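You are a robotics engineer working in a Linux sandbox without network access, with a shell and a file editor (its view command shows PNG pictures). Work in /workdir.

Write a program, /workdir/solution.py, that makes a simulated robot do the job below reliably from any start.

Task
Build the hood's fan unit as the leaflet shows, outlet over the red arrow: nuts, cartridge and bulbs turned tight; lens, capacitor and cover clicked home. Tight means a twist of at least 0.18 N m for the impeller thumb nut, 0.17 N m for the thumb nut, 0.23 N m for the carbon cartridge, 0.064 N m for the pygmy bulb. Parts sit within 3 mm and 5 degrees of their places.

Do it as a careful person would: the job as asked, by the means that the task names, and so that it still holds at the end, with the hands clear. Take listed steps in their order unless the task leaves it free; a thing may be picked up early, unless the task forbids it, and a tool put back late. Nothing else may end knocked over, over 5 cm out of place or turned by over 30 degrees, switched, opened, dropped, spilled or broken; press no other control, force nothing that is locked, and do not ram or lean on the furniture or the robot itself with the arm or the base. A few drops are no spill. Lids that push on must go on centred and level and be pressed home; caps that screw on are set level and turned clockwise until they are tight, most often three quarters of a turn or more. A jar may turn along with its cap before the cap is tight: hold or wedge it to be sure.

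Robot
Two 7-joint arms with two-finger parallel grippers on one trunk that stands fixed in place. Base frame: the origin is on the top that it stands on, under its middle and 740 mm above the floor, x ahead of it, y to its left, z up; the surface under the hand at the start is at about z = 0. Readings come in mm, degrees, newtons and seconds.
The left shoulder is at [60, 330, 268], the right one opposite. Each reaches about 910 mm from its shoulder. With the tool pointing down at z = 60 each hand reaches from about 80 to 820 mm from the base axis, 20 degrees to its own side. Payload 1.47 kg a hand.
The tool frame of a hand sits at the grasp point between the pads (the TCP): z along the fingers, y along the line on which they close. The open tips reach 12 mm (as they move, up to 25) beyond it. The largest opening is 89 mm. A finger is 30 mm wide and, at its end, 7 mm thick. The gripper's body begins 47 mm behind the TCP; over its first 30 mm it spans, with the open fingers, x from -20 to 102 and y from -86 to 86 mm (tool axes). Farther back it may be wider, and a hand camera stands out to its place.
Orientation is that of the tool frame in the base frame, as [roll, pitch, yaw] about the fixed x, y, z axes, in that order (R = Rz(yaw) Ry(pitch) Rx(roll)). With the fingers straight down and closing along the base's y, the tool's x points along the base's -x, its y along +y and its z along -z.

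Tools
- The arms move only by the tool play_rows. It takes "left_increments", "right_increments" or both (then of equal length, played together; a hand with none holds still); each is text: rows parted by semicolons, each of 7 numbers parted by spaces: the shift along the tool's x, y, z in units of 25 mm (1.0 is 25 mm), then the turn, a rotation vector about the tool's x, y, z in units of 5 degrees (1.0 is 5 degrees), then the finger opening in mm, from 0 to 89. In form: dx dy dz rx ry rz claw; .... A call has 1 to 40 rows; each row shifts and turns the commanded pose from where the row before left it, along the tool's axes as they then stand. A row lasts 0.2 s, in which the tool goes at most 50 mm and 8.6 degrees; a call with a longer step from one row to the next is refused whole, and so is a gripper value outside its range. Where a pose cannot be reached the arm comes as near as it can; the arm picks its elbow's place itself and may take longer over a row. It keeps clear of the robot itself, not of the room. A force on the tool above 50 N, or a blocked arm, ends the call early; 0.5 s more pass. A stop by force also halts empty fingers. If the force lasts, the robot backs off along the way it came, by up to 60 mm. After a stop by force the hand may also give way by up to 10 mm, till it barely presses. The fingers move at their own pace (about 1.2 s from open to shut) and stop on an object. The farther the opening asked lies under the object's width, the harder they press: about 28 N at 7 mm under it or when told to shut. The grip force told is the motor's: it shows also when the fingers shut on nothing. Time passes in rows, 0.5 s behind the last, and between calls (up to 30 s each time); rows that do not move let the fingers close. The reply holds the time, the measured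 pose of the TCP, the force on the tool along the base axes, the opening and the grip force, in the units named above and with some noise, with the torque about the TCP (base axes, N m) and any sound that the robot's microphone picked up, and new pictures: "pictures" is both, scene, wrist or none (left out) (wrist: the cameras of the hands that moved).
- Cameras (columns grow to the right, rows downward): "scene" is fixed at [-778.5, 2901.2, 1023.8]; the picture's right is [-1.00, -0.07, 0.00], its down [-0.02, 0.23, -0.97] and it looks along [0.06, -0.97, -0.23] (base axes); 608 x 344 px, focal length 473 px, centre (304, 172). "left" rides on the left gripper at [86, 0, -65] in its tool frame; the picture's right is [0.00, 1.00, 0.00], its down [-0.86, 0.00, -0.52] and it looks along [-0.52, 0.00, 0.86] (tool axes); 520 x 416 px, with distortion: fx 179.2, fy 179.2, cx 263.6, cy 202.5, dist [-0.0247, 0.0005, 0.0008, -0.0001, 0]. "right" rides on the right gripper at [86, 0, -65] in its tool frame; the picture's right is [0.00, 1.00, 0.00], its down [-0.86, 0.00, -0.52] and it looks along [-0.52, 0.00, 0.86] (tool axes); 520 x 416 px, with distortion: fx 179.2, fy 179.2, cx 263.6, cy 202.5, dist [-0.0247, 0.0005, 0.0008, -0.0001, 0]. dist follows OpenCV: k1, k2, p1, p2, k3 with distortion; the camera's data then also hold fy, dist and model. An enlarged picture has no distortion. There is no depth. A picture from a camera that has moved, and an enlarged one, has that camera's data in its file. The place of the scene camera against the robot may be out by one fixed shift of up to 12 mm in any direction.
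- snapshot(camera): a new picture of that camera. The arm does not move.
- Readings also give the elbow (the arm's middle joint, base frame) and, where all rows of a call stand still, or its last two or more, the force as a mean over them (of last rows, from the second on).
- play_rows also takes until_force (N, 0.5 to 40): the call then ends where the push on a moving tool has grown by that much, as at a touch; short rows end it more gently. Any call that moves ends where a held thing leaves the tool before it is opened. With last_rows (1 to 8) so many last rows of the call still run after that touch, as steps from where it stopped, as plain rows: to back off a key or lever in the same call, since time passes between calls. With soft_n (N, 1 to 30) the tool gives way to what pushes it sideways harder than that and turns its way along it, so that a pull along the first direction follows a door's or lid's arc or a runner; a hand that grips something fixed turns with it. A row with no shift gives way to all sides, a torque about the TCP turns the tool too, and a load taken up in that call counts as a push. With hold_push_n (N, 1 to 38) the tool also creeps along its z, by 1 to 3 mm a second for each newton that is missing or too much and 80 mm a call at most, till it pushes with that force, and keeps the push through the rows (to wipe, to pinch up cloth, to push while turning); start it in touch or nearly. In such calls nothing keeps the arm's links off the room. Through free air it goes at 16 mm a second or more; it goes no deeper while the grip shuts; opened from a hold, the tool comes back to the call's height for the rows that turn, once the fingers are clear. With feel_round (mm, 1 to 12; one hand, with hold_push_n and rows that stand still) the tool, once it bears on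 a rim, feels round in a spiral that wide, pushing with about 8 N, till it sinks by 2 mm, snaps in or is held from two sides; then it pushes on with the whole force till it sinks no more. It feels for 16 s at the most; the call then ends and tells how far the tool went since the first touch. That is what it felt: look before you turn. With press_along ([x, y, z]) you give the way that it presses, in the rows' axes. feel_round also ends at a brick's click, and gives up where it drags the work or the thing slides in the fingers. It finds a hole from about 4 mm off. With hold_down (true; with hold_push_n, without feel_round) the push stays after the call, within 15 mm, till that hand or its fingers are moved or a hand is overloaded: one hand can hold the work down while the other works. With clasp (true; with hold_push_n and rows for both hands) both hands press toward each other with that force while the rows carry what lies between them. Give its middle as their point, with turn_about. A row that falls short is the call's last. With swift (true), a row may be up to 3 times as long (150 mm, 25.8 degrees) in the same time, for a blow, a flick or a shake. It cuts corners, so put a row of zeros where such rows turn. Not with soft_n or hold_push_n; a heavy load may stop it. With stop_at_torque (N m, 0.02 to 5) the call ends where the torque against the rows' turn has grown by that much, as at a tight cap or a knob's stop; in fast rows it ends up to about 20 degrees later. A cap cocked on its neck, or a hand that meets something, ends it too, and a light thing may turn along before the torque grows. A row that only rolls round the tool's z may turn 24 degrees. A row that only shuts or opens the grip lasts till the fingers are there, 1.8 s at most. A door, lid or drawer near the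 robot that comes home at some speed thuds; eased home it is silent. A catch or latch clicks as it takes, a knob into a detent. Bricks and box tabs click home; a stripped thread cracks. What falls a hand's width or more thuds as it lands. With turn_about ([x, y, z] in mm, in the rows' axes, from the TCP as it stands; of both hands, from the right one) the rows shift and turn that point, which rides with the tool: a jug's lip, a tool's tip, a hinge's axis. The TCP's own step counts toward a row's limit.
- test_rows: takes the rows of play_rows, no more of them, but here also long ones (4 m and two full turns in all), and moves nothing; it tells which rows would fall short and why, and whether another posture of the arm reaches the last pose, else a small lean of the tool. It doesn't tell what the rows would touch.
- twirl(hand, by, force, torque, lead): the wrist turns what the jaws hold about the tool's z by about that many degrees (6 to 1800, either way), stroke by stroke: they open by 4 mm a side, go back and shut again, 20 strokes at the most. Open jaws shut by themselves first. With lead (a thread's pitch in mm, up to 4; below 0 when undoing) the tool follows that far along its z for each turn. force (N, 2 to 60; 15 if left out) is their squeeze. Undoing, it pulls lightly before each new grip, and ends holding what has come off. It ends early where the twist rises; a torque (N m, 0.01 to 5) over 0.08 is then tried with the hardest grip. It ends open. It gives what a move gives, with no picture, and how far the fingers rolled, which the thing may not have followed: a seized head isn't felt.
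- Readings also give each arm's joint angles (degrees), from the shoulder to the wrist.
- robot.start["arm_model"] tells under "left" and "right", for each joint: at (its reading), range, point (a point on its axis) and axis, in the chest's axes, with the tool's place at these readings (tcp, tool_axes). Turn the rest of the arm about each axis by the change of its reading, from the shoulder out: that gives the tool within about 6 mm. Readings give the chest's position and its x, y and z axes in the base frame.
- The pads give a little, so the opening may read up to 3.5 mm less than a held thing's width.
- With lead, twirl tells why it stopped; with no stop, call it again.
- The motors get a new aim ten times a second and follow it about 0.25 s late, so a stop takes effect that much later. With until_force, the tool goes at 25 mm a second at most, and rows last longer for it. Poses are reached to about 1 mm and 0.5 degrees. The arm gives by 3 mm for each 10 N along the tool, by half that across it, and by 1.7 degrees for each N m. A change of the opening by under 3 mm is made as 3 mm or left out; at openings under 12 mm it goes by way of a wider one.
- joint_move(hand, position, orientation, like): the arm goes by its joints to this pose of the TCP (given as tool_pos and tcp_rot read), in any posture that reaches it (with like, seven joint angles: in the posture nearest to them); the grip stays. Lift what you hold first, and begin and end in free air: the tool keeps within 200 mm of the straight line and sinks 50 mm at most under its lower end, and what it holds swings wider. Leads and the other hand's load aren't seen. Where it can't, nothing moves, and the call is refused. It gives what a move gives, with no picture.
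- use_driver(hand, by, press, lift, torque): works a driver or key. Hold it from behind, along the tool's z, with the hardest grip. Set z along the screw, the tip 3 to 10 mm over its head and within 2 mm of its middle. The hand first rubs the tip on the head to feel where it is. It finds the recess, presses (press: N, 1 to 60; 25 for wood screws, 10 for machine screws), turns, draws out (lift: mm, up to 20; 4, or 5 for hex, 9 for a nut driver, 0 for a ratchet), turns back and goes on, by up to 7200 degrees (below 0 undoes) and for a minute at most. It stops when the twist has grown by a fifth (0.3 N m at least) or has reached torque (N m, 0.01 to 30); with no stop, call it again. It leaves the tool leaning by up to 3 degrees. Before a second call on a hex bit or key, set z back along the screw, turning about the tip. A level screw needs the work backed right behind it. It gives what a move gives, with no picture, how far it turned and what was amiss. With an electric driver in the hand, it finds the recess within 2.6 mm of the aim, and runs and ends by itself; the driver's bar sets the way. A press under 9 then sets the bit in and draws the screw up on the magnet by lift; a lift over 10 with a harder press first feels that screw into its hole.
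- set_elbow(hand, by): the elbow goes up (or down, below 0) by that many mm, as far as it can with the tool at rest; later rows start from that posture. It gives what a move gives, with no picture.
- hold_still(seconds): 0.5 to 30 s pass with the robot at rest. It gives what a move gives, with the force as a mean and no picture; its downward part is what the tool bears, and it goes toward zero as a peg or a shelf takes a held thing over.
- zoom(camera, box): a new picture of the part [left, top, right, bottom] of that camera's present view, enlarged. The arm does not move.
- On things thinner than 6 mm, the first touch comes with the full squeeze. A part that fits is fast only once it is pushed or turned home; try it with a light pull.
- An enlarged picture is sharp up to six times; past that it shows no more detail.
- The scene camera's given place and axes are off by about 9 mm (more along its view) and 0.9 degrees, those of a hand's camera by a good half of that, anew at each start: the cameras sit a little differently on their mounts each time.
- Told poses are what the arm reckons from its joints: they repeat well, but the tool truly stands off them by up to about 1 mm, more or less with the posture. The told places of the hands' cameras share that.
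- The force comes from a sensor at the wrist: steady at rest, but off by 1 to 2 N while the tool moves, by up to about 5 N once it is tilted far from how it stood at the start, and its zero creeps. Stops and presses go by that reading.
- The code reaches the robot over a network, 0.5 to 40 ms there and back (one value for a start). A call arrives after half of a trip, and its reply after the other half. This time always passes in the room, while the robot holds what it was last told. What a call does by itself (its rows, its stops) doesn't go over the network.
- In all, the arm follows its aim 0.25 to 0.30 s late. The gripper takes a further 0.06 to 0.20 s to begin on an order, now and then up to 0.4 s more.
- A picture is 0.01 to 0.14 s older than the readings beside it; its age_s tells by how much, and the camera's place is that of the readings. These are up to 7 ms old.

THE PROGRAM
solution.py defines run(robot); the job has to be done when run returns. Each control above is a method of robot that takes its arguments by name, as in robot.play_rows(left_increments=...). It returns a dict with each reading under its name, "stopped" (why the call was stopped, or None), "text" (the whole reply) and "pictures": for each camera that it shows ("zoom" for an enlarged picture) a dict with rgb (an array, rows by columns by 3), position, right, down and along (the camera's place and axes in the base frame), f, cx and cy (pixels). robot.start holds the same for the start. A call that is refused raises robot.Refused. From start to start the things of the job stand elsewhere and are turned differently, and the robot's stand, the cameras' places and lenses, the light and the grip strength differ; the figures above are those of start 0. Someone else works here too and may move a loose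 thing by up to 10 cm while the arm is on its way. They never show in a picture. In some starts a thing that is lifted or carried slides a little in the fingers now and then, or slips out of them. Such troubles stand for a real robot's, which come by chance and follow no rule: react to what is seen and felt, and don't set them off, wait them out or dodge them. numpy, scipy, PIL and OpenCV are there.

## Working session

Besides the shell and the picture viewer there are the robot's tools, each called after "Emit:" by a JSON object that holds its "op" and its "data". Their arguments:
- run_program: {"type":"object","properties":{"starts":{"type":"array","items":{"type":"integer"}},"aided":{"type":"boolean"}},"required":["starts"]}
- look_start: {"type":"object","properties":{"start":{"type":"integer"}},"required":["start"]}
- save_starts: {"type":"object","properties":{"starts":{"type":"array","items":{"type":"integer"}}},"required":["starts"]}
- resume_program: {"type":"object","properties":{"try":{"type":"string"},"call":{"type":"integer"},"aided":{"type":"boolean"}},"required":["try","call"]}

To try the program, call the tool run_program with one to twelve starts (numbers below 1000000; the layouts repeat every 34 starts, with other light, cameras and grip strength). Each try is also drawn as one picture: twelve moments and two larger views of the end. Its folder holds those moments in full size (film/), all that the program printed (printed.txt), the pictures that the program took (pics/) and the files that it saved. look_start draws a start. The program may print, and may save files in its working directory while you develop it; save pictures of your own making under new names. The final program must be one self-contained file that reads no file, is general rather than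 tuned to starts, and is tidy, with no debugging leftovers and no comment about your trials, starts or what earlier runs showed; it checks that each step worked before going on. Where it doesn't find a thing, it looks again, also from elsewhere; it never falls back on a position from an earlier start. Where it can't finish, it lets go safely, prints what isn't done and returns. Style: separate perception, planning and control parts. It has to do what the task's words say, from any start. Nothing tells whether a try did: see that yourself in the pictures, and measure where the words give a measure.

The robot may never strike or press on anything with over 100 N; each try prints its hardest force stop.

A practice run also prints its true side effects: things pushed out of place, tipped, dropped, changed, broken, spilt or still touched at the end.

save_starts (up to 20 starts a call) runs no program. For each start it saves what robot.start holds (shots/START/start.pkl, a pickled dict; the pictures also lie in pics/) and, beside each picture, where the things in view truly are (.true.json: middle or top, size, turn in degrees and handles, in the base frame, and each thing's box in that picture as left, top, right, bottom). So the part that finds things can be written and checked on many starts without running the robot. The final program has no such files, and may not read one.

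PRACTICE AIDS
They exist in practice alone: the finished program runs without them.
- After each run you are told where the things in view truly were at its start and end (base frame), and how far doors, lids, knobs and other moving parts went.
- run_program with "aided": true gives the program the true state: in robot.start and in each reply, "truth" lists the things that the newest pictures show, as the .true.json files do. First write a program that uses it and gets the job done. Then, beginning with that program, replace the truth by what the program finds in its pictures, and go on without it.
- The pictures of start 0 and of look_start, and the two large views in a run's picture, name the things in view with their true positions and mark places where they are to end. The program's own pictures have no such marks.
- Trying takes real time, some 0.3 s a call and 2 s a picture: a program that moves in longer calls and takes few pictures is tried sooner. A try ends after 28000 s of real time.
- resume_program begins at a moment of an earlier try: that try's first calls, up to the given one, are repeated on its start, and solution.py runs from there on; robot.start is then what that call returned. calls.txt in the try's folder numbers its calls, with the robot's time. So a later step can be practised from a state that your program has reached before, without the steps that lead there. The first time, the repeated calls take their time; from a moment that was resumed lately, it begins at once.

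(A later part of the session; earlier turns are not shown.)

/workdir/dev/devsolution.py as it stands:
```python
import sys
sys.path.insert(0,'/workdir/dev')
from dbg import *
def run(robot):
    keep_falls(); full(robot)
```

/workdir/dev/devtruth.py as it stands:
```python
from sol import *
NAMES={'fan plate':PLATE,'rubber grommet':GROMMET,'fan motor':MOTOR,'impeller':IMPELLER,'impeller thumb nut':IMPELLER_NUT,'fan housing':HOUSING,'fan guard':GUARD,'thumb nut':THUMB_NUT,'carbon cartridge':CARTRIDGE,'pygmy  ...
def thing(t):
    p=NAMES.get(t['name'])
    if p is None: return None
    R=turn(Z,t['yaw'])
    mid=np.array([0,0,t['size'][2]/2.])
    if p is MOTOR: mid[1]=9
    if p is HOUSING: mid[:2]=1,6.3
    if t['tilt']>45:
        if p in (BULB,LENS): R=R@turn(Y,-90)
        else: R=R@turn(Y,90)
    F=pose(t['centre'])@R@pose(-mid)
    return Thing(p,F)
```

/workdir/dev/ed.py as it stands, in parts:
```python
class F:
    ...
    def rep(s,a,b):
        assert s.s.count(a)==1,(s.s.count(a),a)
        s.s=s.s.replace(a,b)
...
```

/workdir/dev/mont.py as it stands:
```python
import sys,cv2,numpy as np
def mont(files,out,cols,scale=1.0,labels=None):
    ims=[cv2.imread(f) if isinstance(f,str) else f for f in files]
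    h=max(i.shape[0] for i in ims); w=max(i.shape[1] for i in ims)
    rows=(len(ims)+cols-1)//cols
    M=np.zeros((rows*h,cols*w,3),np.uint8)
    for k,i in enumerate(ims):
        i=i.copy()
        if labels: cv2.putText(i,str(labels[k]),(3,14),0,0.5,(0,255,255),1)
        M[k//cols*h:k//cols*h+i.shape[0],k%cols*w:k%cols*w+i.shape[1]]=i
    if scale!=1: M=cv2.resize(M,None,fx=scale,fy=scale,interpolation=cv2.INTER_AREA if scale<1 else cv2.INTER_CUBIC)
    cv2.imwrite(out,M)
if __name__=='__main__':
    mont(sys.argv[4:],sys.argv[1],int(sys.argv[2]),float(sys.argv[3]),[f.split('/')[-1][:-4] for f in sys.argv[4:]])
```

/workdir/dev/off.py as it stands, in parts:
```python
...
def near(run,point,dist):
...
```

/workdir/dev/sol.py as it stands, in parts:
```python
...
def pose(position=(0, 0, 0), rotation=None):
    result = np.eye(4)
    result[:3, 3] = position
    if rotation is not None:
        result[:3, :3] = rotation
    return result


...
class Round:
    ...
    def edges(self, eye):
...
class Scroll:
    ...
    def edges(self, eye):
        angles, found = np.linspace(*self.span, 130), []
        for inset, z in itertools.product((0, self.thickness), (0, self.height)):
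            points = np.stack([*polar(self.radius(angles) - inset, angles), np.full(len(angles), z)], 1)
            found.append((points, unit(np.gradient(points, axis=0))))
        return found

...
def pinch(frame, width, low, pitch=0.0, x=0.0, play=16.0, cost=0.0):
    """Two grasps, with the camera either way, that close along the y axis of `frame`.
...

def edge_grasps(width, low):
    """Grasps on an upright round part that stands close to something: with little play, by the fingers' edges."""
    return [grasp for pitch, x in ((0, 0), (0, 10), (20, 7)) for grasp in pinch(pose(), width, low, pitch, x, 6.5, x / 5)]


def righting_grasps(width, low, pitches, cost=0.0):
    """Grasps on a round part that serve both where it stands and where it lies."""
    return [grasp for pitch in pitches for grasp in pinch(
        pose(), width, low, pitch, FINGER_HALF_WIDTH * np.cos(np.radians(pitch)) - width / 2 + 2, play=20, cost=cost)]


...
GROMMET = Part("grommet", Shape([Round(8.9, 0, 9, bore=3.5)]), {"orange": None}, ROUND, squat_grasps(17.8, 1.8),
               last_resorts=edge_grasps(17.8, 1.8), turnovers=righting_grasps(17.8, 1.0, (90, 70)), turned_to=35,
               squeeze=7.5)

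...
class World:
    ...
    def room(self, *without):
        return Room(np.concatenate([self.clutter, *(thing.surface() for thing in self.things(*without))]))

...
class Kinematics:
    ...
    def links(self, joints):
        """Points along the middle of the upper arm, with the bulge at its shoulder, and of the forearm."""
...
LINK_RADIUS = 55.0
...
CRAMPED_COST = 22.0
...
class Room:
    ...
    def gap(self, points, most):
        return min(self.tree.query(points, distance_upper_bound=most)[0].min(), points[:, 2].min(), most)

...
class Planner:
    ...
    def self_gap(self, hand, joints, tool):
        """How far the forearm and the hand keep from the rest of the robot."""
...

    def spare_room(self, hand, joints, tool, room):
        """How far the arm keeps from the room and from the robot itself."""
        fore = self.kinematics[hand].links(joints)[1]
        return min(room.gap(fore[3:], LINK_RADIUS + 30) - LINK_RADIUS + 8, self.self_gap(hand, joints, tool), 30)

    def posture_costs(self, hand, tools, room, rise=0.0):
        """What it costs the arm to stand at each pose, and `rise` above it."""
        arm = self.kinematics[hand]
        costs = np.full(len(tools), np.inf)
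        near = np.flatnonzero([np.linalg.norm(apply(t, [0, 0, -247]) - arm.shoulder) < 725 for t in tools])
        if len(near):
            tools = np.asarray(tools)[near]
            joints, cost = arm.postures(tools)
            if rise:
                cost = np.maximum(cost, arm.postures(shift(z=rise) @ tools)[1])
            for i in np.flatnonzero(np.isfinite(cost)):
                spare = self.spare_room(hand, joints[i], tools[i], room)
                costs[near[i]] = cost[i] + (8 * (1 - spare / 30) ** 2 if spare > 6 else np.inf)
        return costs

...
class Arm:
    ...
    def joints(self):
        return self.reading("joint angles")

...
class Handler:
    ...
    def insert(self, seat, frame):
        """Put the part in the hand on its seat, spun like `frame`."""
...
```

```bash
cd /workdir; cut -c1-200 runs/041_start189/printed.txt | head -20
```

```text
[132 0] out -69.429 90.789
[132 0] right camera dir -69.429
[135 158] right -30 0 12:NO(-32) (row 3: the arm would meet the other arm; short by 10.0 mm and 4.0 degrees; no clear postu
[136 158] right -30 8 12:NO(-18) (row 4: the arm would meet the robot's body; short by 12.0 mm and 0.0 degrees; no clear po
[139 158] right -30 12 12:ok(-10) 9:ok(-13) 6:NO(-15) (row 4: the arm would meet the robot's body; short by 4.0 mm and 0.0 degrees; no clear pos
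[145 158] right -30 16 12:ok(-2) 9:ok(-5) 6:ok(-8) 3:ok(-10) 0:ok(-13) -3:NO(-16) (row 3: the arm would meet the robot's body; short by 7.0 mm and 0.0 degrees; no clear pos
[153 158] right -30 20 12:ok(2) 9:ok(-1) 6:ok(-4) 3:ok(-7) 0:ok(-10) -3:ok(-13) -6:ok(-16) -9:NO(-19) (row 3: the arm would meet the robot's body; short by 32.0 mm and 0.0 degrees; no clear po
[161 158] right -30 30 12:ok(5) 9:ok(2) 6:ok(-1) 3:ok(-4) 0:ok(-7) -3:ok(-10) -6:ok(-13) -9:NO(-16) (row 4: the arm would meet the robot's body; short by 28.0 mm and 0.0 degrees; another pos
[162 158] right -30 45 12:NO(10) (row 4: the arm would meet the robot's body; short by 57.0 mm and 0.0 degrees; another pos
[163 158] right 0 0 12:NO(-26) (row 2: the arm would meet the other arm; short by 5.0 mm and 2.0 degrees; no clear postur
[165 158] right 0 8 12:ok(-10) 9:NO(-13) (row 2: the arm would meet the robot's body; short by 11.0 mm and 0.0 degrees; no clear po
[170 158] right 0 12 12:ok(-2) 9:ok(-5) 6:ok(-8) 3:ok(-10) 0:NO(-13) (row 2: the arm would meet the robot's body; short by 13.0 mm and 0.0 degrees; no clear po
[177 158] right 0 16 12:ok(7) 9:ok(4) 6:ok(1) 3:ok(-2) 0:ok(-5) -3:ok(-8) -6:NO(-11) (row 2: the arm would meet the robot's body; short by 7.0 mm and 0.0 degrees; no clear pos
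[185 158] right 0 20 12:ok(15) 9:ok(12) 6:ok(9) 3:ok(6) 0:ok(3) -3:ok(1) -6:ok(-2) -9:ok(-5)
[193 158] right 0 30 12:ok(27) 9:ok(24) 6:ok(22) 3:ok(19) 0:ok(16) -3:ok(14) -6:ok(11) -9:ok(8)
[201 158] right 0 45 12:ok(32) 9:ok(29) 6:ok(26) 3:ok(24) 0:ok(21) -3:ok(18) -6:ok(16) -9:ok(13)
[202 158] right 30 0 12:NO(-32) (row 3: the arm would meet the other arm; short by 6.0 mm and 3.0 degrees; no clear postur
[203 158] right 30 8 12:NO(-18) (row 4: the arm would meet the robot's body; short by 12.0 mm and 0.0 degrees; no clear po
[206 158] right 30 12 12:ok(-10) 9:ok(-13) 6:NO(-15) (row 4: the arm would meet the robot's body; short by 5.0 mm and 0.0 degrees; no clear pos
[212 158] right 30 16 12:ok(-2) 9:ok(-5) 6:ok(-8) 3:ok(-10) 0:ok(-13) -3:NO(-16) (row 3: the arm would meet the robot's body; short by 26.0 mm and 0.0 degrees; no clear po
```

```bash
cd /workdir; cp dev/devsolution.py solution.py; python - <<'E'
import sys; sys.path.insert(0,'dev')
from ed import F
with F('src/e_planning.py') as f:
    f.rep('''    def spare_room(self, hand, joints, tool, room):
        """How far the arm keeps from the room and from the robot itself."""
        fore = self.kinematics[hand].links(joints)[1]
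        return min(room.gap(fore[3:], LINK_RADIUS + 30) - LINK_RADIUS + 8, self.self_gap(hand, joints, tool), 30)
''','''    def closeness(self, hand, joints, tool, room):
        """What it costs the arm to come as near as it does to the room and to the robot itself."""
        fore = self.kinematics[hand].links(joints)[1]
        to_room = room.gap(fore[3:], LINK_RADIUS + 30) - LINK_RADIUS + 8
        to_robot = self.self_gap(hand, joints, tool)
        if to_room <= 6 or to_robot <= -5:
            return np.inf
        return 8 * (1 - min(to_room, to_robot, 30) / 30) ** 2 + CRAMPED_COST * (to_robot <= 6)
''')
    f.rep('''                spare = self.spare_room(hand, joints[i], tools[i], room)
                costs[near[i]] = cost[i] + (8 * (1 - spare / 30) ** 2 if spare > 6 else np.inf)
''','''                costs[near[i]] = cost[i] + self.closeness(hand, joints[i], tools[i], room)
''')
with F('src/b_parts.py') as f:
    f.rep('''def edge_grasps(width, low):
    """Grasps on an upright round part that stands close to something: with little play, by the fingers' edges."""
    return [grasp for pitch, x in ((0, 0), (0, 10), (20, 7)) for grasp in pinch(pose(), width, low, pitch, x, 6.5, x / 5)]
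''','''def edge_grasps(width, low, leaning=((20, 7),)):
    """Grasps on an upright round part that stands close to something: with little play, by the fingers' edges."""
    return [grasp for pitch, x in ((0, 0), (0, 10), *leaning)
            for grasp in pinch(pose(), width, low, pitch, x, 6.5, abs(x) / 5 + pitch / 10)]
''')
    f.rep('''last_resorts=edge_grasps(17.8, 1.8), turnovers=righting_grasps(17.8, 1.0, (90, 70)), turned_to=35,
               squeeze=7.5)''','''last_resorts=edge_grasps(17.8, 1.8, [(20, -5), (35, -7)]),
               turnovers=righting_grasps(17.8, 1.0, (90, 70)), turned_to=35, squeeze=7.5)''')
E
grep -n "spare_room" src/* dev/*.py | grep -v "dev/sol.py\|dev/final.py"; python dev/build.py; cd dev; ls /tmp/world19.pkl; (timeout 500 python t_plan.py $(seq 0 2 33) > /tmp/p0.txt &  timeout 500 python t_plan.py $(seq 1 2 33) > /tmp/p1.txt; wait); sort -n /tmp/p0.txt /tmp/p1.txt | cut -c1-330
```

```text
/tmp/world19.pkl
0 334s housing: l8 7,13 | thumb nut 1: r0 0,3 > SWEEP 70 | capacitor: l11 0,0 > l3 1,1 | lens: r20 1,1 > l16 3,3
1 325s bulb 1: r21 8,0 > r3 1,1 | lens: r12 4,1 > r17 3,3
```

```bash
cd /workdir; awk '/SAVED before lens/{p=1} p' runs/040_start196/printed.txt | cut -c1-190 | head -70
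```

```text
[775 1163] #### SAVED before lens real 2410 cpu 106 mem 355
[778 1168] confirm lens [1.53 0.82] 0.87 670 0.0
[778 1168] ends lens [np.float32(0.3782196), np.float32(0.5404866)] 0.653
[778 1168] no glide True
[784 1177] confirm lens [-0.65  0.39] 0.883 595 0.007
[784 1177] ends lens [np.float32(0.37340045), np.float32(0.5517814)] 1.508
[784 1177] == lens right 14 1.114 1.076 False
[784 1177] no glide True
[790 1202] confirm lens [-0.35 -0.13] 0.777 637 0.0
[792 1205] confirm lens [ 0.4  -0.02] 0.651 676 0.0
[794 1209] gripped [-0.42  0.47  0.28] 76.0 76 20.5 [0.4 0.4 0.6]
[795 1209] confirm lens [-0.31  0.4 ] 0.69 607 0.0
[799 1218] in hand [ 1.05 -0.39 -0.43] [ 0.53 -0.59  0.19] 0.97 606
[802 1223] set down 0.233
[805 1226] == lens left 17 3.063 3.006 True
[808 1235] no glide True
[808 1235] REFUSED joint_move was refused: it found no way there; nothing moved
[813 1243] confirm lens [-0.28 -2.2 ] 0.772 337 0.0
[815 1246] confirm lens [-0.11 -0.02] 0.678 421 0.0
[817 1250] gripped [-0.53 -0.13  0.55] 50.2 50 21.6 [ 0.3 -0.2  0.1]
[818 1250] confirm lens [-0.95 -0.13] 0.542 433 0.0
[822 1256] in hand [-0.71  0.26  1.33] [0.2  0.89 0.23] 0.627 432
[822 1256] in hand [-1.99  0.1   6.38] [-1.44  0.35 -1.69] 0.993 423
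[822 1256] in hand [-2.39  5.53  3.36] [ 1.46  1.56 -1.85] 0.7 438
[822 1256] in hand [-3.16 -6.39  2.4 ] [-3.76  2.21 -3.31] 0.721 451
[823 1256] plate [-0.59 -1.5  -0.41] [-0.   -0.    0.18] 0.894 2194
[825 1265] pushed 3 [-0.55 -0.95  5.36] [-0.2  0.6  0. ]
[826 1266] pushed 8 [-0.35 -0.15  4.36] [-0.3  0.4  0. ]
[834 1278] pressed 30.0 [1.23 0.09 5.36] [-0.2 -0.2  2. ] True
[835 1281] pressed 39.0 [ 0.83 -0.41  5.36] [-0.7  0.3  4.8] True
[839 1284] on guide 0 [-1.57  0.26  3.5 ] 0.603 551
[839 1284] on guide 4 [0.42 1.3  5.77] 0.674 544
[839 1284] on guide 8 [0.4  1.45 7.42] 0.698 546
[839 1284] on guide 12 [0.13 1.6  8.26] 0.722 547
[839 1284] on guide 16 [-0.17  1.62  8.43] 0.708 544
[839 1284] on guide 20 [-1.23  1.03 18.31] 0.47 542
[839 1284] on guide 24 [-1.2   0.94 18.39] 0.468 544
[839 1284] on guide 28 [-0.98  0.74 27.73] 0.392 541
[839 1284] on guide 32 [-0.8   0.48 34.67] 0.353 544
[839 1284] on guide 36 [-0.6  -0.63 39.52] 0.319 544
[839 1284] on guide 40 [-0.38 -1.05 45.24] 0.491 530
[839 1284] on guide 44 [-0.35 -0.72 47.91] 0.494 507
[839 1284] on guide 48 [-0.3   0.05 51.11] 0.493 498
[839 1284] on guide 52 [-0.29  0.25 51.97] 0.502 494
[839 1284] on guide 56 [-0.27  0.73 53.99] 0.554 489
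[839 1284] on guide 60 [ 0.   -0.05 63.73] 0.438 472
[839 1284] on guide 64 [ 0.04 -0.09 63.99] 0.448 470
[839 1284] on guide 68 [ 0.39 -1.25 72.09] 0.495 461
[839 1284] fitted lens False True [0.42 1.3  5.77]
lens: the lens isn't home
[853 1290] plate match [0.14 0.35] 0.93 4065
[854 1297] no glide True
[860 1307] REFUSED joint_move was refused: it found no way there; nothing moved
[862 1313] no glide True
[866 1319] on guide 0 [1.49 0.46 2.83] 0.381 1100
[866 1319] on guide 4 [1.7  0.04 6.43] 0.412 1100
[866 1319] on guide 8 [1.46 0.3  6.26] 0.431 1101
[866 1319] on guide 12 [-0.26 -0.26  9.34] 0.396 1095
[866 1319] on guide 16 [ 0.23 -0.31 11.64] 0.433 1090
[866 1319] on guide 20 [ 0.82 -0.55 17.38] 0.338 1078
[866 1319] on guide 24 [ 1.04 -0.17 19.73] 0.326 1073
[866 1319] on guide 28 [ 0.35  0.16 22.45] 0.263 1074
[866 1319] on guide 32 [-0.42  0.9  28.87] 0.213 1078
[866 1319] on guide 36 [ 0.09  0.6  35.82] 0.229 1094
[866 1319] on guide 40 [ 0.5   0.45 38.38] 0.211 1101
[866 1319] on guide 44 [ 0.54  1.22 44.82] 0.227 1083
[866 1319] on guide 48 [-0.47  1.34 47.83] 0.225 1074
[866 1319] on guide 52 [ 0.45 -0.54 54.55] 0.219 1040
[866 1319] on guide 56 [ 0.22 -1.06 58.97] 0.315 1019
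[866 1319] on guide 60 [ 0.43 -0.95 59.83] 0.298 1017
```

```bash
cd /workdir; top -bn1 | head -12; cd dev; export OMP_NUM_THREADS=1 OPENBLAS_NUM_THREADS=1; timeout 200 python t_plan.py 19
```

```text
top - 18:54:31 up 13:46,  0 users,  load average: 3.40, 3.06, 1.76
Tasks: 78 total, 1 running, 77 sleep, 0 d-sleep, 0 stopped, 0 zombie
%Cpu(s):  0.0 us,  0.0 sy,  0.0 ni, 93.0 id,  2.3 wa,  0.0 hi,  0.0 si,  4.7 st 
MiB Mem :   3984.7 total,   3490.6 free,    402.5 used,    362.0 buff/cache     
MiB Swap:      0.0 total,      0.0 free,      0.0 used.   3582.2 avail Mem 

  PID USER      PR  NI    VIRT    RES    SHR S  %CPU  %MEM     TIME+ COMMAND
    1 root      10 -10   67380  14672   9956 S   0.0   0.4   3:38.94 process_a+
    2 root      20   0       0      0      0 S   0.0   0.0   0:00.01 kthreadd
    3 root      20   0       0      0      0 S   0.0   0.0   0:00.00 pool_work+
    4 root       0 -20       0      0      0 I   0.0   0.0   0:00.00 kworker/R+
    5 root       0 -20       0      0      0 I   0.0   0.0   0:00.00 kworker/R+
19 111s grommet 3: l15 13,5 > r0 0,0 | bulb 1: l9 4,1 > l6 1,1 | lens: r21 1,1 > r10 3,3
```

```bash
cd /workdir; ls runs/040_start196/f_c08[1-6]* | tr '\n' ' '; python dev/mont.py v/a.png 3 1.0 runs/040_start196/f_c0815* runs/040_start196/f_c0818* runs/040_start196/f_c0822* | tail -1
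```

```text
runs/040_start196/f_c0813_162_lens.jpg runs/040_start196/f_c0815_163_lens.jpg runs/040_start196/f_c0818_164_lens.jpg runs/040_start196/f_c0822_165_lens.jpg runs/040_start196/f_c0822_166_lens.jpg runs/040_start196/f_c0822_167_lens.jpg runs/040_start196/f_c0822_168_lens.jpg runs/040_start196/f_c0823_169_plate.jpg runs/040_start196/f_c0823_170_plate.jpg runs/040_start196/f_c0839_171_lens.jpg runs/040_start196/f_c0839_172_lens.jpg runs/040_start196/f_c0839_173_lens.jpg runs/040_start196/f_c0839_174_lens.jpg runs/040_start196/f_c0839_175_lens.jpg runs/040_start196/f_c0839_176_lens.jpg runs/040_start196/f_c0839_177_lens.jpg runs/040_start196/f_c0839_178_lens.jpg runs/040_start196/f_c0839_179_lens.jpg runs/040_start196/f_c0839_180_lens.jpg runs/040_start196/f_c0839_181_lens.jpg runs/040_start196/f_c0839_182_lens.jpg runs/040_start196/f_c0839_183_lens.jpg runs/040_start196/f_c0839_184_lens.jpg runs/040_start196/f_c0839_185_lens.jpg runs/040_start196/f_c0839_186_lens.jpg runs/040_start196/f_c0839_187_lens.jpg runs/040_start196/f_c0839_188_lens.jpg runs/040_start196/f_c0866_189_lens.jpg runs/040_start196/f_c0866_190_lens.jpg runs/040_start196/f_c0866_191_lens.jpg runs/040_start196/f_c0866_192_lens.jpg runs/040_start196/f_c0866_193_lens.jpg runs/040_start196/f_c0866_194_lens.jpg runs/040_start196/f_c0866_195_lens.jpg runs/040_start196/f_c0866_196_lens.jpg runs/040_start196/f_c0866_197_lens.jpg runs/040_start196/f_c0866_198_lens.jpg runs/040_start196/f_c0866_199_lens.jpg runs/040_start196/f_c0866_200_lens.jpg runs/040_start196/f_c0866_201_lens.jpg runs/040_start196/f_c0866_202_lens.jpg runs/040_start196/f_c0866_203_lens.jpg runs/040_start196/f_c0866_204_lens.jpg runs/040_start196/f_c0866_205_lens.jpg runs/040_start196/f_c0866_206_lens.jpg runs/040_start196/f_c0866_207_lens.jpg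 runs/040_start196/f_c0866_208_lens.jpg runs/040_start196/f_c0866_209_lens.jpg runs/040_start196/f_c0866_210_lens.jpg runs/040_start196/f_c0866_211_lens.jpg runs/040_start196/f_c0866_212_lens.jpg runs/040_start196/f_c0866_213_lens.jpg runs/040_start196/f_c0866_214_lens.jpg runs/040_start196/f_c0866_215_lens.jpg runs/040_start196/f_c0866_216_lens.jpg runs/040_start196/f_c0866_217_lens.jpg runs/040_start196/f_c0866_218_lens.jpg runs/040_start196/f_c0866_219_lens.jpg runs/040_start196/f_c0866_220_lens.jpg runs/040_start196/f_c0866_221_lens.jpg runs/040_start196/f_c0866_222_lens.jpg runs/040_start196/f_c0866_223_lens.jpg runs/040_start196/f_c0866_224_lens.jpg 
```

View /workdir/v/a.png

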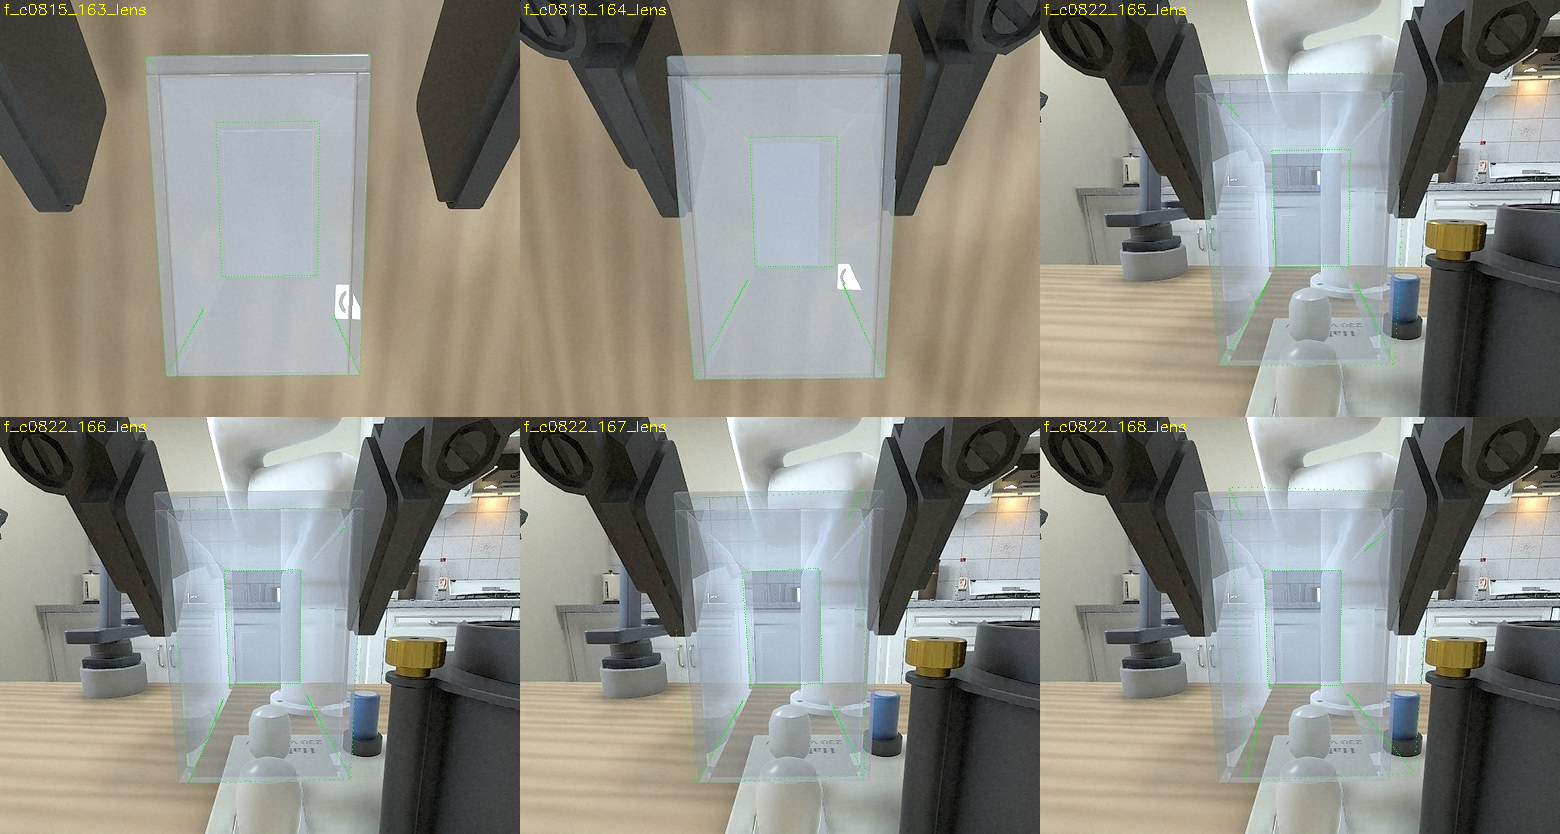

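```bash
cd /workdir; grep -n "def find_in_hand" -A75 src/c_perception.py | head -170
```

```text
513:    def find_in_hand(self, picture, thing, tool):
514-        """Measure how a part sits between the fingers: as it was taken or, if that fits much better, slid and turned."""
515-        def match(frame, pivot, freedom, spreads, handicap=0.0):
516-            fit = fit_edges([picture], [Thing(thing.part, frame)], pivot, freedom, spreads, self.things(thing))
517-            change = inverse(tool) @ fit.motion @ frame @ inverse(thing.frame) @ tool  # log
518-            log("in hand", change[:3, 3], rotation_vector(change), fit.support, fit.points)
519-            return fit.support - handicap, fit.motion @ frame
520-
521-        matches = [match(thing.frame, tool, [0.7, 0.3, 1.5, 0.7, 2.5, 0.7], CLOSE)]
522-        if matches[0][0] < 0.66:
523-            plumb = pose(tool[:3, 3]) @ turn(Z, heading(tool[:2, 1]) - 90)
524-            freedom = [min(thing.part.shape.reach / 22, 4), 0.4, 6, 1, 10, 3]
525-            for spin in (0,) if thing.part.symmetry is ROUND else (0, -6, 6):
526-                matches.append(match(thing.frame @ turn(Z, spin), plumb, freedom, (10, 8, *COARSE), 0.1))
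527-        support, frame = max(matches, key=lambda entry: entry[0])
528-        if support > 0.4:
529-            thing.frame = frame
530-
531-    def confirm(self, pictures, thing, doubt, spreads):
532-        """Refine a thing's place. Returns whether it is there, or None if the pictures don't tell."""
533-        others, before = self.things(thing), thing.frame
534-        fit = locate(pictures, thing, doubt, spreads, others)
535-        bare = colour_share(pictures, "wood", thing, others)
536-        log("confirm", thing.part.name, (thing.frame - before)[:2, 3], fit.support, fit.points, bare)
537-        there = None if bare is None else bool(fit.support > 0.36 + 0.15 * bare)
538-        if not there:
539-            thing.frame = before
540-        return there
541-
542-    def review(self, pictures, place=None):
543-        """Forget the things that have gone, and search for those that are missing: round a place, or everywhere."""
544-        middle, reach = (self.plate.middle, WORK_AREA) if place is None else (place, NEIGHBOURHOOD)
545-        for thing in [thing for thing in self.loose if np.abs(thing.middle - middle)[:2].max() < reach]:
546-            if self.confirm(pictures, thing, 4, SEARCH) is False:
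547-                self.loose.remove(thing)
548-        chart = Chart(pictures, self.table, middle[:2] + [[-reach], [reach]])
549-        chart.add(self.things())
550-        for group in STOCK:
551-            missing, found = self.missing(), []
552-            seen = [entry for part in group if part in missing for entry in sightings(chart, part, missing[part])]
553-            log("sighted", [(t.part.name, round(float(m), 2), *t.middle[:2].round().tolist()) for m, t in seen if m > 0.2])
554-            for merit, thing in sorted(seen, key=lambda entry: -entry[0]):
555-                if merit > CONVINCING and thing.part in self.missing() and not any(overlap(thing, other) for other in found):
556-                    found.append(thing)
557-                    self.loose.append(thing)
558-            chart.add(found)
559-        if place is None:
560-            self.clutter = self.unexplained(chart)
561-
562-    def leads(self, pictures, part, place, reach):
563-        """Where round a place a fallen part may lie, any way up and on anything: for each likely spot, its trials."""
564-        others, trials, leads = self.things(), [], []
565-        for floor in FLOORS:
566-            chart = Chart(pictures, self.table, place[:2] + [[-reach], [reach]], floor)
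567-            chart.add(others)
568-            for rest in range(len(part.spills)):
569-                frames = [frame for _, frame in chart.guesses(part, rest, 6)]
570-                frames = [frame for frame in frames if unsteadiness(Thing(part, frame), others) < 0.45]
571-                trials += [trial(pictures, part, frame, others, leeway) for frame in frames[:2] for leeway in (0, 5)]
572-        trials = best_first(trials)
573-        while trials and trials[0].merit > CONVINCING:
574-            near = [math.dist(entry.thing.middle, trials[0].thing.middle) < 10 + part.shape.reach / 2 for entry in trials]
575-            leads.append(list(itertools.compress(trials, near)))
576-            trials = list(itertools.compress(trials, np.logical_not(near)))
577-        log("leads", [(round(float(l[0].merit), 2), l[0].thing.middle.round().tolist(), round(float(angle_between(l[0].thing.frame[:3, 2], Z))), len(l)) for l in leads[:6]])
578-        return leads
579-
580-    def examine(self, pictures, lead):
581-        """The best trial in closer pictures: of those in a lead and, if they leave doubt, of all ways to lie there."""
582-        def best(*starts):
583-            return best_first(trial(pictures, part, frame, others, leeway) for frame, leeway in starts)[0]
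584-
585-        part, others = lead[0].thing.part, self.things()
586-        found = best(*((entry.thing.frame, entry.leeway) for entry in lead[:16]))
587-        log("examined", len(pictures), found.merit, found.thing.middle, angle_between(found.thing.frame[:3, 2], Z), found.leeway)
588-        if found.merit < CERTAIN:
```

```bash
cd /workdir; sed -n '/^class Block/,/^class Hull/p;/^class Shape/,$p' src/a_geometry.py; sed -n '/^def visible_edges/,/^def colour_share/p' src/c_perception.py | head -150; grep -n "clear" src/c_perception.py
```

```text
class Block:
    """A box. `rims` names the edges that show: top, bottom and vertical."""

    def __init__(self, size, z0, z1, at=(0, 0), yaw=0.0, rims="tbv"):
        self.half = np.array([size[0], size[1], z1 - z0]) / 2
        self.frame = shift(*at, (z0 + z1) / 2) @ turn(Z, yaw)
        self.back, self.rims = inverse(self.frame), rims

    def distance(self, points):
        d = np.abs(apply(self.back, points)) - self.half
        return prism_distance(prism_distance(d[..., 0], d[..., 1]), d[..., 2])

    def corners(self, level):
        return apply(self.frame, np.array([[1, 1, level], [-1, 1, level], [-1, -1, level], [1, -1, level]]) * self.half)

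    def edges(self, eye):
        top, bottom = self.corners(1), self.corners(-1)
        kinds = {"t": outline(top), "b": outline(bottom), "v": [line(a, b) for a, b in zip(top, bottom)]}
        return [edge for key in self.rims for edge in kinds[key]]

    def bounds(self):
        corners = np.r_[self.corners(1), self.corners(-1)]
        return corners.min(0), corners.max(0)


class Hull:
class Shape:
    """A union of solids, with flat marks on it. A clear shape hides nothing."""

    def __init__(self, solids, marks=(), clear=False):
        self.solids, self.marks, self.clear = list(solids), list(marks), clear
        bounds = np.array([solid.bounds() for solid in self.solids])
        self.low, self.high = bounds[:, 0].min(0), bounds[:, 1].max(0)
        self.middle = (self.low + self.high) / 2
        self.reach = np.linalg.norm(self.high - self.low) / 2

    def distance(self, points):
        return np.min([solid.distance(points) for solid in self.solids], axis=0)

    @cached_property
    def surface(self):
        """Points all over the surface, a few millimetres apart."""
        found = []
        for solid in self.solids:
            low, high = np.array(solid.bounds(), float)
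            step = np.clip(np.sort(high - low)[1] / 30, 2.5, 7.0)
            axes = [np.linspace(a, b, int((b - a) / step) + 2) for a, b in zip(low, high)]
            grid = np.stack(np.meshgrid(*axes), -1).reshape(-1, 3)
            grid = grid[np.abs(solid.distance(grid)) < 0.55 * step]
            slope = np.stack([solid.distance(grid + 0.1 * e) - solid.distance(grid - 0.1 * e) for e in (X, Y, Z)], 1)
            found.append(grid - solid.distance(grid)[:, None] * unit(slope))
        points = np.concatenate(found)
        return points[self.distance(points) > -1.0]

    def edges(self, eye):
        found = [edge for solid in self.solids for edge in solid.edges(eye)] + self.marks
        return np.concatenate([e[0] for e in found]), np.concatenate([e[1] for e in found])

    def hides(self, points, eye, margin=-0.15):
        """Whether the shape, grown by `margin`, stands between each point and the eye."""
        rays = unit(eye - points)
        nearest = np.einsum("ij,ij->i", self.middle - points, rays)
        miss = np.linalg.norm(points + rays * nearest[:, None] - self.middle, axis=1)
        along = np.maximum(nearest - self.reach - abs(margin), 0.5)
        end = np.minimum(nearest + self.reach + abs(margin), np.linalg.norm(eye - points, axis=1))
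        hidden = np.zeros(len(points), bool)
        live = np.flatnonzero((miss < self.reach + abs(margin)) & (along < end))
        for step in range(60):
            if not len(live):
                break
            gap = self.distance(points[live] + rays[live] * along[live, None]) - margin
            hidden[live[gap < 0]] = True
            along[live] += np.maximum(gap, 0.5 + 0.05 * step)
            live = live[(gap >= 0) & (along[live] < end[live])]
        return hidden
def visible_edges(picture, things, others):
    """Points and tangents, in the base frame, of the edges of `things` that the picture should show."""
    eye, found = picture.camera[:3, 3], []
    for thing in things:
        points, tangents = thing.part.shape.edges(apply(inverse(thing.frame), eye))
        points, tangents = apply(thing.frame, points), tangents @ thing.frame[:3, :3].T
        shown = picture.shows(points, others)
        shown &= np.linalg.norm(np.cross(tangents, unit(points - eye)), axis=1) > 0.3
        for blind in things:
            if not blind.part.shape.clear and shown.any():
                shown[shown] = ~blind.hides(points[shown], eye, -0.15)
        found.append((points[shown], tangents[shown]))
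    return np.concatenate([f[0] for f in found]), np.concatenate([f[1] for f in found])


@dataclass
class Fit:
    motion: np.ndarray   # takes the things from where they were thought to be to where they are seen
    support: float       # share of the expected edge points that were found
    points: int          # number of expected edge points


LEVEL = np.array([1.0, 1.0, 0.0, 0.0, 0.0, 0.0])
YAW = np.array([0.0, 0.0, 0.0, 0.0, 0.0, 1.0])
ASKEW = np.array([0.0, 0.0, 1.0, 2.5, 2.5, 0.0])
MOUNT_FREEDOM = np.array([5.0, 5.0, 5.0, 0.6, 0.6, 0.6])
FAINTNESS = 0.75   # share of a clear thing's edges that show at best
FINE = (1.2, 0.8, 0.5, 0.4, 0.3, 0.3)
CLOSE = (3, 2, 1.5, *FINE)
COARSE = (7, 6, 5, 4, 3, 2, *FINE)
SEARCH = (6, 5, 4, 3, 2.5, 2, 1.5, 1.2, 1.2)


def fit_edges(pictures, things, pivot, freedom, spreads=FINE, others=(), mount_freedom=np.zeros(6)):
    """Move `things` as one body until their edges lie on those in the pictures.

    `freedom` tells by how much they may be off along and about the axes of `pivot`, and
    `mount_freedom` the same for the camera. Edges are sought within each of `spreads` in turn.
    """
    sigma = np.maximum(np.r_[freedom, mount_freedom], 1e-4)
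    state, mount, edges = np.zeros(12), pictures[0].eye.mount, {}
    motion, found, expected = pose(), 0, 0
    for step, spread in enumerate(spreads):
        normal, pull = np.diag(sigma ** -2.0), -state * sigma ** -2.0
        moved, found, expected = motion @ pivot, 0, 0
        for picture in pictures:
            if step in (0, len(spreads) - 4):
                points, tangents = visible_edges(picture, [Thing(t.part, motion @ t.frame) for t in things], others)
                edges[picture] = apply(inverse(motion), points), tangents @ motion[:3, :3]
            points, tangents = apply(motion, edges[picture][0]), edges[picture][1] @ motion[:3, :3].T
            if len(points) < 3:
                continue
            camera = picture.camera
            pixels, depth = picture.project(points)
            normals = unit(picture.project(points + 0.1 * tangents)[0] - pixels)[:, ::-1] * [-1, 1]
            scale = picture.focal / np.maximum(depth, 20)
            window = np.maximum(0.6 * spread * scale, 0.8)
            offsets, strengths = picture.edge_peaks(pixels, normals, int(min(40, 2.5 * window.max() + 1)))
            weights = np.minimum(strengths, 0.04) * (strengths > 0.008) * np.exp(-0.5 * (offsets / window[:, None]) ** 2)
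            total = weights.sum(1)
            error = (weights * offsets).sum(1) / (total + 1e-9)
            weight = 0.2 * total / (total + 0.01) / window ** 2
            outward = np.einsum("ij,ij->i", normals, pixels - picture.centre) / picture.focal
            gradient = np.c_[normals, -outward] * scale[:, None] @ camera[:3, :3].T
            jacobian = np.hstack([sign * block @ frame[:3, :3] for sign, frame in ((1, moved), (-1, camera))
                                  for block in (gradient, np.radians(np.cross(points - frame[:3, 3], gradient)))])
            normal += jacobian.T @ (jacobian * weight[:, None])
            pull += jacobian.T @ (weight * error)
            found, expected = found + np.sum(total > 0.008), expected + len(points)
        state += np.linalg.solve(normal, pull) * (1.3 if spread > 1 else 1.0)
        motion = pivot @ twist(state[:6]) @ inverse(pivot)
        if mount_freedom.any():
            pictures[0].eye.mount = mount @ twist(state[6:])
    return Fit(motion, found / max(expected, 1) / (FAINTNESS if things[0].part.shape.clear else 1), expected)


# =============================================================================
# Perception: finding things on the table
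# =============================================================================

CELL, STOREY, HIGHEST_CHARTED = 3.0, 6.0, 135.0


def spread_out(points, count):
    """So many of the points, each as far as can be from those before it."""
    chosen, distance = [], np.linalg.norm(points - points.mean(0), axis=1) + 1e6
    while len(chosen) < min(count, len(points)):
        chosen.append(points[distance.argmax()])
        distance = np.minimum(distance, np.linalg.norm(points - chosen[-1], axis=1))
    return np.array(chosen)


@lru_cache(maxsize=None)
def template(part, rest):
    """A part from above: points that show each of its colours, points on its outline, and points just outside it."""
    back, surface = inverse(part.spills[rest]), apply(part.spills[rest], part.shape.surface)
    step, margin = 1.0 + part.shape.reach / 200, 5.0 + part.shape.reach / 40
    axes = [np.arange(low - 2 * margin, high + 2 * margin, step) for low, high in zip(surface.min(0)[:2], surface.max(0))]
    tops = np.stack(np.meshgrid(*axes, [0.0]), -1)[:, :, 0]
    for z in np.arange(1, surface[:, 2].max(), 2 * step):
        tops[part.shape.distance(apply(back, (tops * [1, 1, 0] + z * Z).reshape(-1, 3))).reshape(tops.shape[:2]) < 0, 2] = z
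    depth = step * ndimage.distance_transform_edt(tops[..., 2])
    gap, nearest = ndimage.distance_transform_edt(tops[..., 2] == 0, step, return_indices=True)
    tops[..., 2] = tops[(*nearest, 2)]
    low = tops[..., 2] < HIGHEST_CHARTED
    main, *others = part.colours
    flat = tops.reshape(-1, 3)
    inside = {main: np.r_[spread_out(tops[low & (depth > 1.9) & (depth < 5)], 32), spread_out(tops[low & (depth > 2.9)], 16)]}
    for colour in others:
        points = flat[part.shape.solids[part.colours[colour]].distance(apply(back, flat)) < -0.1]
        if len(points):
            inside[colour] = spread_out(points[points[:, 2] > points[:, 2].max() - 1], 16)
    return inside, spread_out(tops[low & (depth == step)], 36), spread_out(tops[low & (np.abs(gap - margin) < step)], 36)


class Chart:
    """The table from above: which share of the pictures shows a colour at each cell and height.

    `table` and `region` are pairs of corners. Neither the room beyond the table counts, nor the known things
    where they rise above `floor`, the height at which parts are sought.
    """

    def __init__(self, pictures, table, region=None, floor=0.0):
        self.pictures, self.table, self.floor, self.border = pictures, np.array(table, float), floor, 90
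        low, high = np.clip(table if region is None else region, *table)
        self.corner = low - self.border * CELL
        self.size = ((high - low) / CELL).astype(int) + 2 * self.border + 1
        self.masks = [picture.uncovered(picture.blinds, floor) for picture in pictures]
        self.known, self.counts = [], {}

    def add(self, things):
        self.masks = [mask & picture.uncovered(things, self.floor + 3) for picture, mask in zip(self.pictures, self.masks)]
        self.known, self.counts = [*self.known, *things], {}

    def places(self, cells):
        return self.corner + CELL * np.asarray(cells)

    def cells(self, places):
        return np.round((places[..., :2] - self.corner) / CELL).astype(int).clip(0, self.size - 1)

    def count(self, colour, storey):
        """The colour's share at each cell; for "any", whether the cell is seen."""
        if (colour, storey) not in self.counts:
            total, seen, height = np.zeros(self.size, np.float32), np.zeros(self.size, np.float32), storey * STOREY
            for picture, mask in zip(self.pictures, self.masks):
                eye, view = picture.camera[:3, 3], picture.meet(picture.size * [[0, 0], [0, 1], [1, 0], [1, 1]], height)
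                table = self.table + (eye[:2] - self.table) * height / eye[2]
                low, high = self.cells(np.clip([view.min(0)[:2], view.max(0)[:2]], *table))
                if (high > low).all() and eye[2] > height + 20:
                    lens = np.c_[np.diag([picture.focal, picture.focal, 0])[:, :2], [*picture.centre, 1]]
87:            if not thing.part.shape.clear and shown.any():
116:            if not blind.part.shape.clear and shown.any():
133:FAINTNESS = 0.75   # share of a clear thing's edges that show at best
180:    return Fit(motion, found / max(expected, 1) / (FAINTNESS if things[0].part.shape.clear else 1), expected)
405:        behind = picture.meet(picture.project(points)[0], 0.0) if shape.clear else points
418:    top_is_near = (near - far + 0.11) / 0.08 if thing.part.shape.clear else (0.6 - near) / 0.3
```

```bash
cd /workdir; sed -n '/^def locate/,/^class World/p' src/c_perception.py; sed -n '/    def find_on_guide/,/    def find_in_hand/p;/    def examine/,$p' src/c_perception.py
```

```text
def locate(pictures, thing, doubt, spreads, others=(), leeway=0.0):
    """Slide a thing on its floor until it matches the pictures; with `leeway`, raise and tilt it too. Returns the fit."""
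    pictures = [picture for picture in pictures if picture.shows(thing.surface()[::20]).any()] or pictures[:1]
    spins_freely = thing.part.symmetry is ROUND and abs(thing.frame[2, 2]) > 0.9
    freedom = doubt * LEVEL + YAW * (not spins_freely) * np.degrees(doubt / min(thing.part.shape.reach, 60))
    fit = fit_edges(pictures, [thing], pose(thing.middle), freedom + leeway * ASKEW, spreads, others)
    thing.frame = fit.motion @ thing.frame
    return fit


def colour_share(pictures, colour, thing, others):
    """The share of a thing's upper half that shows in a colour; None if it is mostly out of sight."""
    points = thing.surface()
    points = points[points[:, 2] > thing.middle[2]]
    points, seen = points[::1 + len(points) // 150], []
    for picture in pictures:
        columns, rows = np.round(picture.project(points[picture.shows(points, others)])[0].T).astype(int)
        seen.extend(picture.colours[colour][rows, columns] / 255)
    return np.mean(seen) if len(seen) > 0.4 * len(points) else None


def sightings(chart, part, count=1):
    """Likely places for a part that the known things leave free, as (merit, thing), best first."""
    tries = 4 * count + 3
    guesses = [guess for rest in range(len(part.rests)) for guess in chart.guesses(part, rest, tries + 4)]
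    if part is BULB:
        frames = [thing.frame @ nest for thing in chart.known if thing.part is HOLDER for nest in NESTS]
        guesses += [((colour_share(chart.pictures, "pale", Thing(BULB, frame), chart.known) or 0) ** 2, frame) for frame in frames]
    guesses = [(score, Thing(part, frame)) for score, frame in sorted(guesses, key=lambda guess: -guess[0])]
    guesses = [(score, thing) for score, thing in guesses if not any(overlap(thing, other) for other in chart.known)]
    rated = []
    for score, thing in guesses[:tries]:
        fit = locate(chart.pictures, thing, 4, SEARCH, chart.known)
        rated.append((score * fit.support * fit.points / (fit.points + 8), thing))
    return sorted(rated, key=lambda entry: -entry[0])


@dataclass
class Trial:
    """A part fitted to pictures from a first guess."""
    thing: Thing
    leeway: float
    merit: float   # how well its edges, its colour and its footing bear that out


def trial(pictures, part, frame, others, leeway):
    thing = Thing(part, frame)
    fit = locate(pictures, thing, 5, (7, *SEARCH, 0.8), others, leeway)
    colour = colour_share(pictures, next(iter(part.colours)), thing, others) or 0.0
    doubt = 0.012 * leeway + unsteadiness(thing, others) + any(overlap(thing, other) for other in others)
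    return Trial(thing, leeway, fit.support * fit.points / (fit.points + 20) * min(colour / 0.6, 1) - doubt)


def best_first(trials):
    return sorted(trials, key=lambda entry: -entry.merit)


def end_hues(picture, thing, others):
    """How far from the wood's toward blue the hue is on the thing's nearer end and on its farther end."""
    shape, hues, found = thing.part.shape, picture.hues(), []
    eye = apply(inverse(thing.frame), picture.camera[:3, 3])
    face = 0.8 * shape.high[:2] * np.stack(np.meshgrid(*[np.linspace(-1, 1, 9)] * 2), -1).reshape(-1, 2)
    face = face[shape.distance(np.c_[face, np.full(len(face), shape.middle[2])]) < -2.3]
    ends = sorted((0.0, shape.high[2]), key=lambda z: abs(z - eye[2]))
    for z, other in (ends, ends[::-1]):
        points = np.c_[face, np.full(len(face), z)]
        passing = points + (points - eye) * (other - z) / (z - eye[2])
        points = apply(thing.frame, points[(np.abs(passing[:, :2]) > shape.high[:2] + 3).any(1)])
        behind = picture.meet(picture.project(points)[0], 0.0) if shape.clear else points
        columns, rows = np.round(picture.project(points[picture.shows(behind, others, 4.0)])[0].T).astype(int)
        found.append(picture.eye.wood.sum() - np.median(hues[rows, columns, :2].sum(1)) if len(rows) > 12 else np.nan)
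    return found


def uprightness(picture, thing, others):
    """From -1 to 1: whether a lens or a capacitor has its top where it is thought to be.

    The lens tints the table more where it is seen through its closed top; the capacitor's top isn't blue.
    """
    facing = unit(picture.camera[:3, 3] - thing.middle) @ thing.frame[:3, 2]
    near, far = end_hues(picture, thing, others)
    top_is_near = (near - far + 0.11) / 0.08 if thing.part.shape.clear else (0.6 - near) / 0.3
    return np.sign(facing) * np.clip(np.nan_to_num(top_is_near), -1, 1) * (abs(facing) > 0.35)


# =============================================================================
# Perception: what stands where
# =============================================================================

CONVINCING = 0.27        # merit of a sighting
LIKELY, CERTAIN = 0.47, 0.62   # merits of a trial in close pictures
WORK_AREA = 625.0        # how far from the plate parts are sought
NEIGHBOURHOOD = 200.0    # how far from its last place a part is sought first
CLUTTER_HEIGHT = 42.0    # taken for whatever isn't known
FLOORS = (0.0, PLATE_TOP, 20.0, 63.8, 102.0, 106.1, 128.9)   # the table, the plate, and the tops of what is built on it


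class World:
    def find_on_guide(self, pictures, thing, seat):
        """Measure how far a part has gone down its guide. Returns whether it was seen there."""
        goal, best = self.plate.frame @ seat.frame, (0.0, None)
        goal = goal @ turn(Z, heading(thing.frame[:2, 0]) - heading(goal[:2, 0]))
        for height in np.arange(0, seat.entry + 3, 4):
            frame = shift(z=height) @ goal
            fit = fit_edges(pictures, [Thing(thing.part, frame)], frame, [0.5, 0.5, 2.5, 0, 0, 0], CLOSE, self.things(thing))
            log("on guide", height, (fit.motion @ frame - goal)[:3, 3], fit.support, fit.points)
            if fit.support > best[0] + 0.05:
                best = fit.support, fit.motion @ frame
            if best[0] > 0.75:
                break
        if best[0] > 0.45:
            thing.frame = best[1]
        return best[0] > 0.45

    def find_in_hand(self, picture, thing, tool):
    def examine(self, pictures, lead):
        """The best trial in closer pictures: of those in a lead and, if they leave doubt, of all ways to lie there."""
        def best(*starts):
            return best_first(trial(pictures, part, frame, others, leeway) for frame, leeway in starts)[0]

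        part, others = lead[0].thing.part, self.things()
        found = best(*((entry.thing.frame, entry.leeway) for entry in lead[:16]))
        log("examined", len(pictures), found.merit, found.thing.middle, angle_between(found.thing.frame[:3, 2], Z), found.leeway)
        if found.merit < CERTAIN:
            frames = [turn(Z, yaw) @ spill for spill in part.spills for yaw in range(0, 360, 45)]
            frames = [pose(found.thing.middle - apply(frame, part.shape.middle)) @ frame for frame in frames]
            found = best((found.thing.frame, found.leeway), *((frame, 5) for frame in frames))
            log("examined anew", found.merit, found.thing.middle, angle_between(found.thing.frame[:3, 2], Z), found.leeway)
        if part.symmetry is not ROUND and found.leeway:
            found = best(*((found.thing.frame @ turn(Z, angle), 3) for angle in np.arange(0, 360 / len(part.symmetry), 15)))
            log("examined spun", found.merit, found.thing.middle, angle_between(found.thing.frame[:3, 2], Z), found.leeway)
        return found

    def unexplained(self, chart):
        """Points that stand for what is on the table but isn't known."""
        odd = ndimage.binary_opening(chart.count("any", 2) - chart.count("table", 2) > 0.7, np.ones((2, 2)))
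        places = chart.places(2 * np.argwhere(odd[::2, ::2]))
        known = cKDTree(np.concatenate([thing.surface()[:, :2] for thing in self.things()]))
        places = places[(known.query(places)[0] > 22) & (np.clip(places, *(self.table + [[25], [-25]])) == places).all(1)]
        return np.concatenate([np.c_[places, np.full(len(places), z)] for z in np.arange(CLUTTER_HEIGHT, 0, -14)])
```

```bash
cd /workdir; python dev/mont.py v/a.png 3 1.0 runs/040_start196/f_c0778* runs/040_start196/f_c0792* runs/040_start196/f_c0799* runs/040_start196/f_c0839_173* runs/040_start196/f_c0866_193* runs/040_start196/f_c0866_194* | tail -1; awk '/SAVED before lens/{p=1} p' runs/040_start196/printed.txt | cut -c1-190 | sed -n '72,100p'
```

```text
[866 1319] on guide 68 [ 0.3  -0.3  69.87] 0.258 986
[866 1319] fitted lens False False [0.42 1.3  5.77]
[879 1338] no glide True
[886 1345] leads [(0.35, [366.0, 298.0, 113.0], 24, 18), (0.29, [300.0, 305.0, 109.0], 44, 18)]
[886 1345] REFUSED joint_move was refused: it found no way there; nothing moved
[888 1381] no glide True
[898 1393] no glide True
[902 1400] examined 3 0.314 [365.58 295.66 108.81] 25.0 0
[902 1400] examined anew 0.302 [366.4  295.63 108.81] 25.0 0
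[904 1421] REFUSED joint_move was refused: it found no way there; nothing moved
[906 1427] no glide True
[916 1443] examined 3 0.363 [302.16 306.69 114.62] 34.511 5
[916 1443] examined anew 0.379 [302.26 306.5  115.74] 34.009 5
[916 1443] examined spun 0.387 [302.   305.97 117.69] 34.253 3
[916 1443] confirm bulb holder [-0.09  0.19] 0.904 976 0.035
[916 1443] sighted []
[916 1443] sighted []
[916 1443] sighted []
[957 1497] leads [(0.6, [280.0, 300.0, 81.0], 89, 16), (0.47, [329.0, 304.0, 115.0], 26, 13), (0.47, [390.0, 349.0, 85.0], 90, 12), (0.4, [666.0, 184.0, 25.0], 90, 8), (0.39, [370.0, 339.0, 
[958 1531] no glide True
[964 1539] REFUSED joint_move was refused: it found no way there; nothing moved
[966 1545] no glide True
[973 1556] no glide True
[973 1556] REFUSED joint_move was refused: it found no way there; nothing moved
[978 1566] examined 3 0.335 [313.39 333.21  58.  ] 0.0 0
[978 1566] examined anew 0.33 [313.74 333.56  58.  ] 0.0 0
[980 1581] REFUSED joint_move was refused: it found no way there; nothing moved
[982 1588] no glide True
[992 1600] no glide True
```

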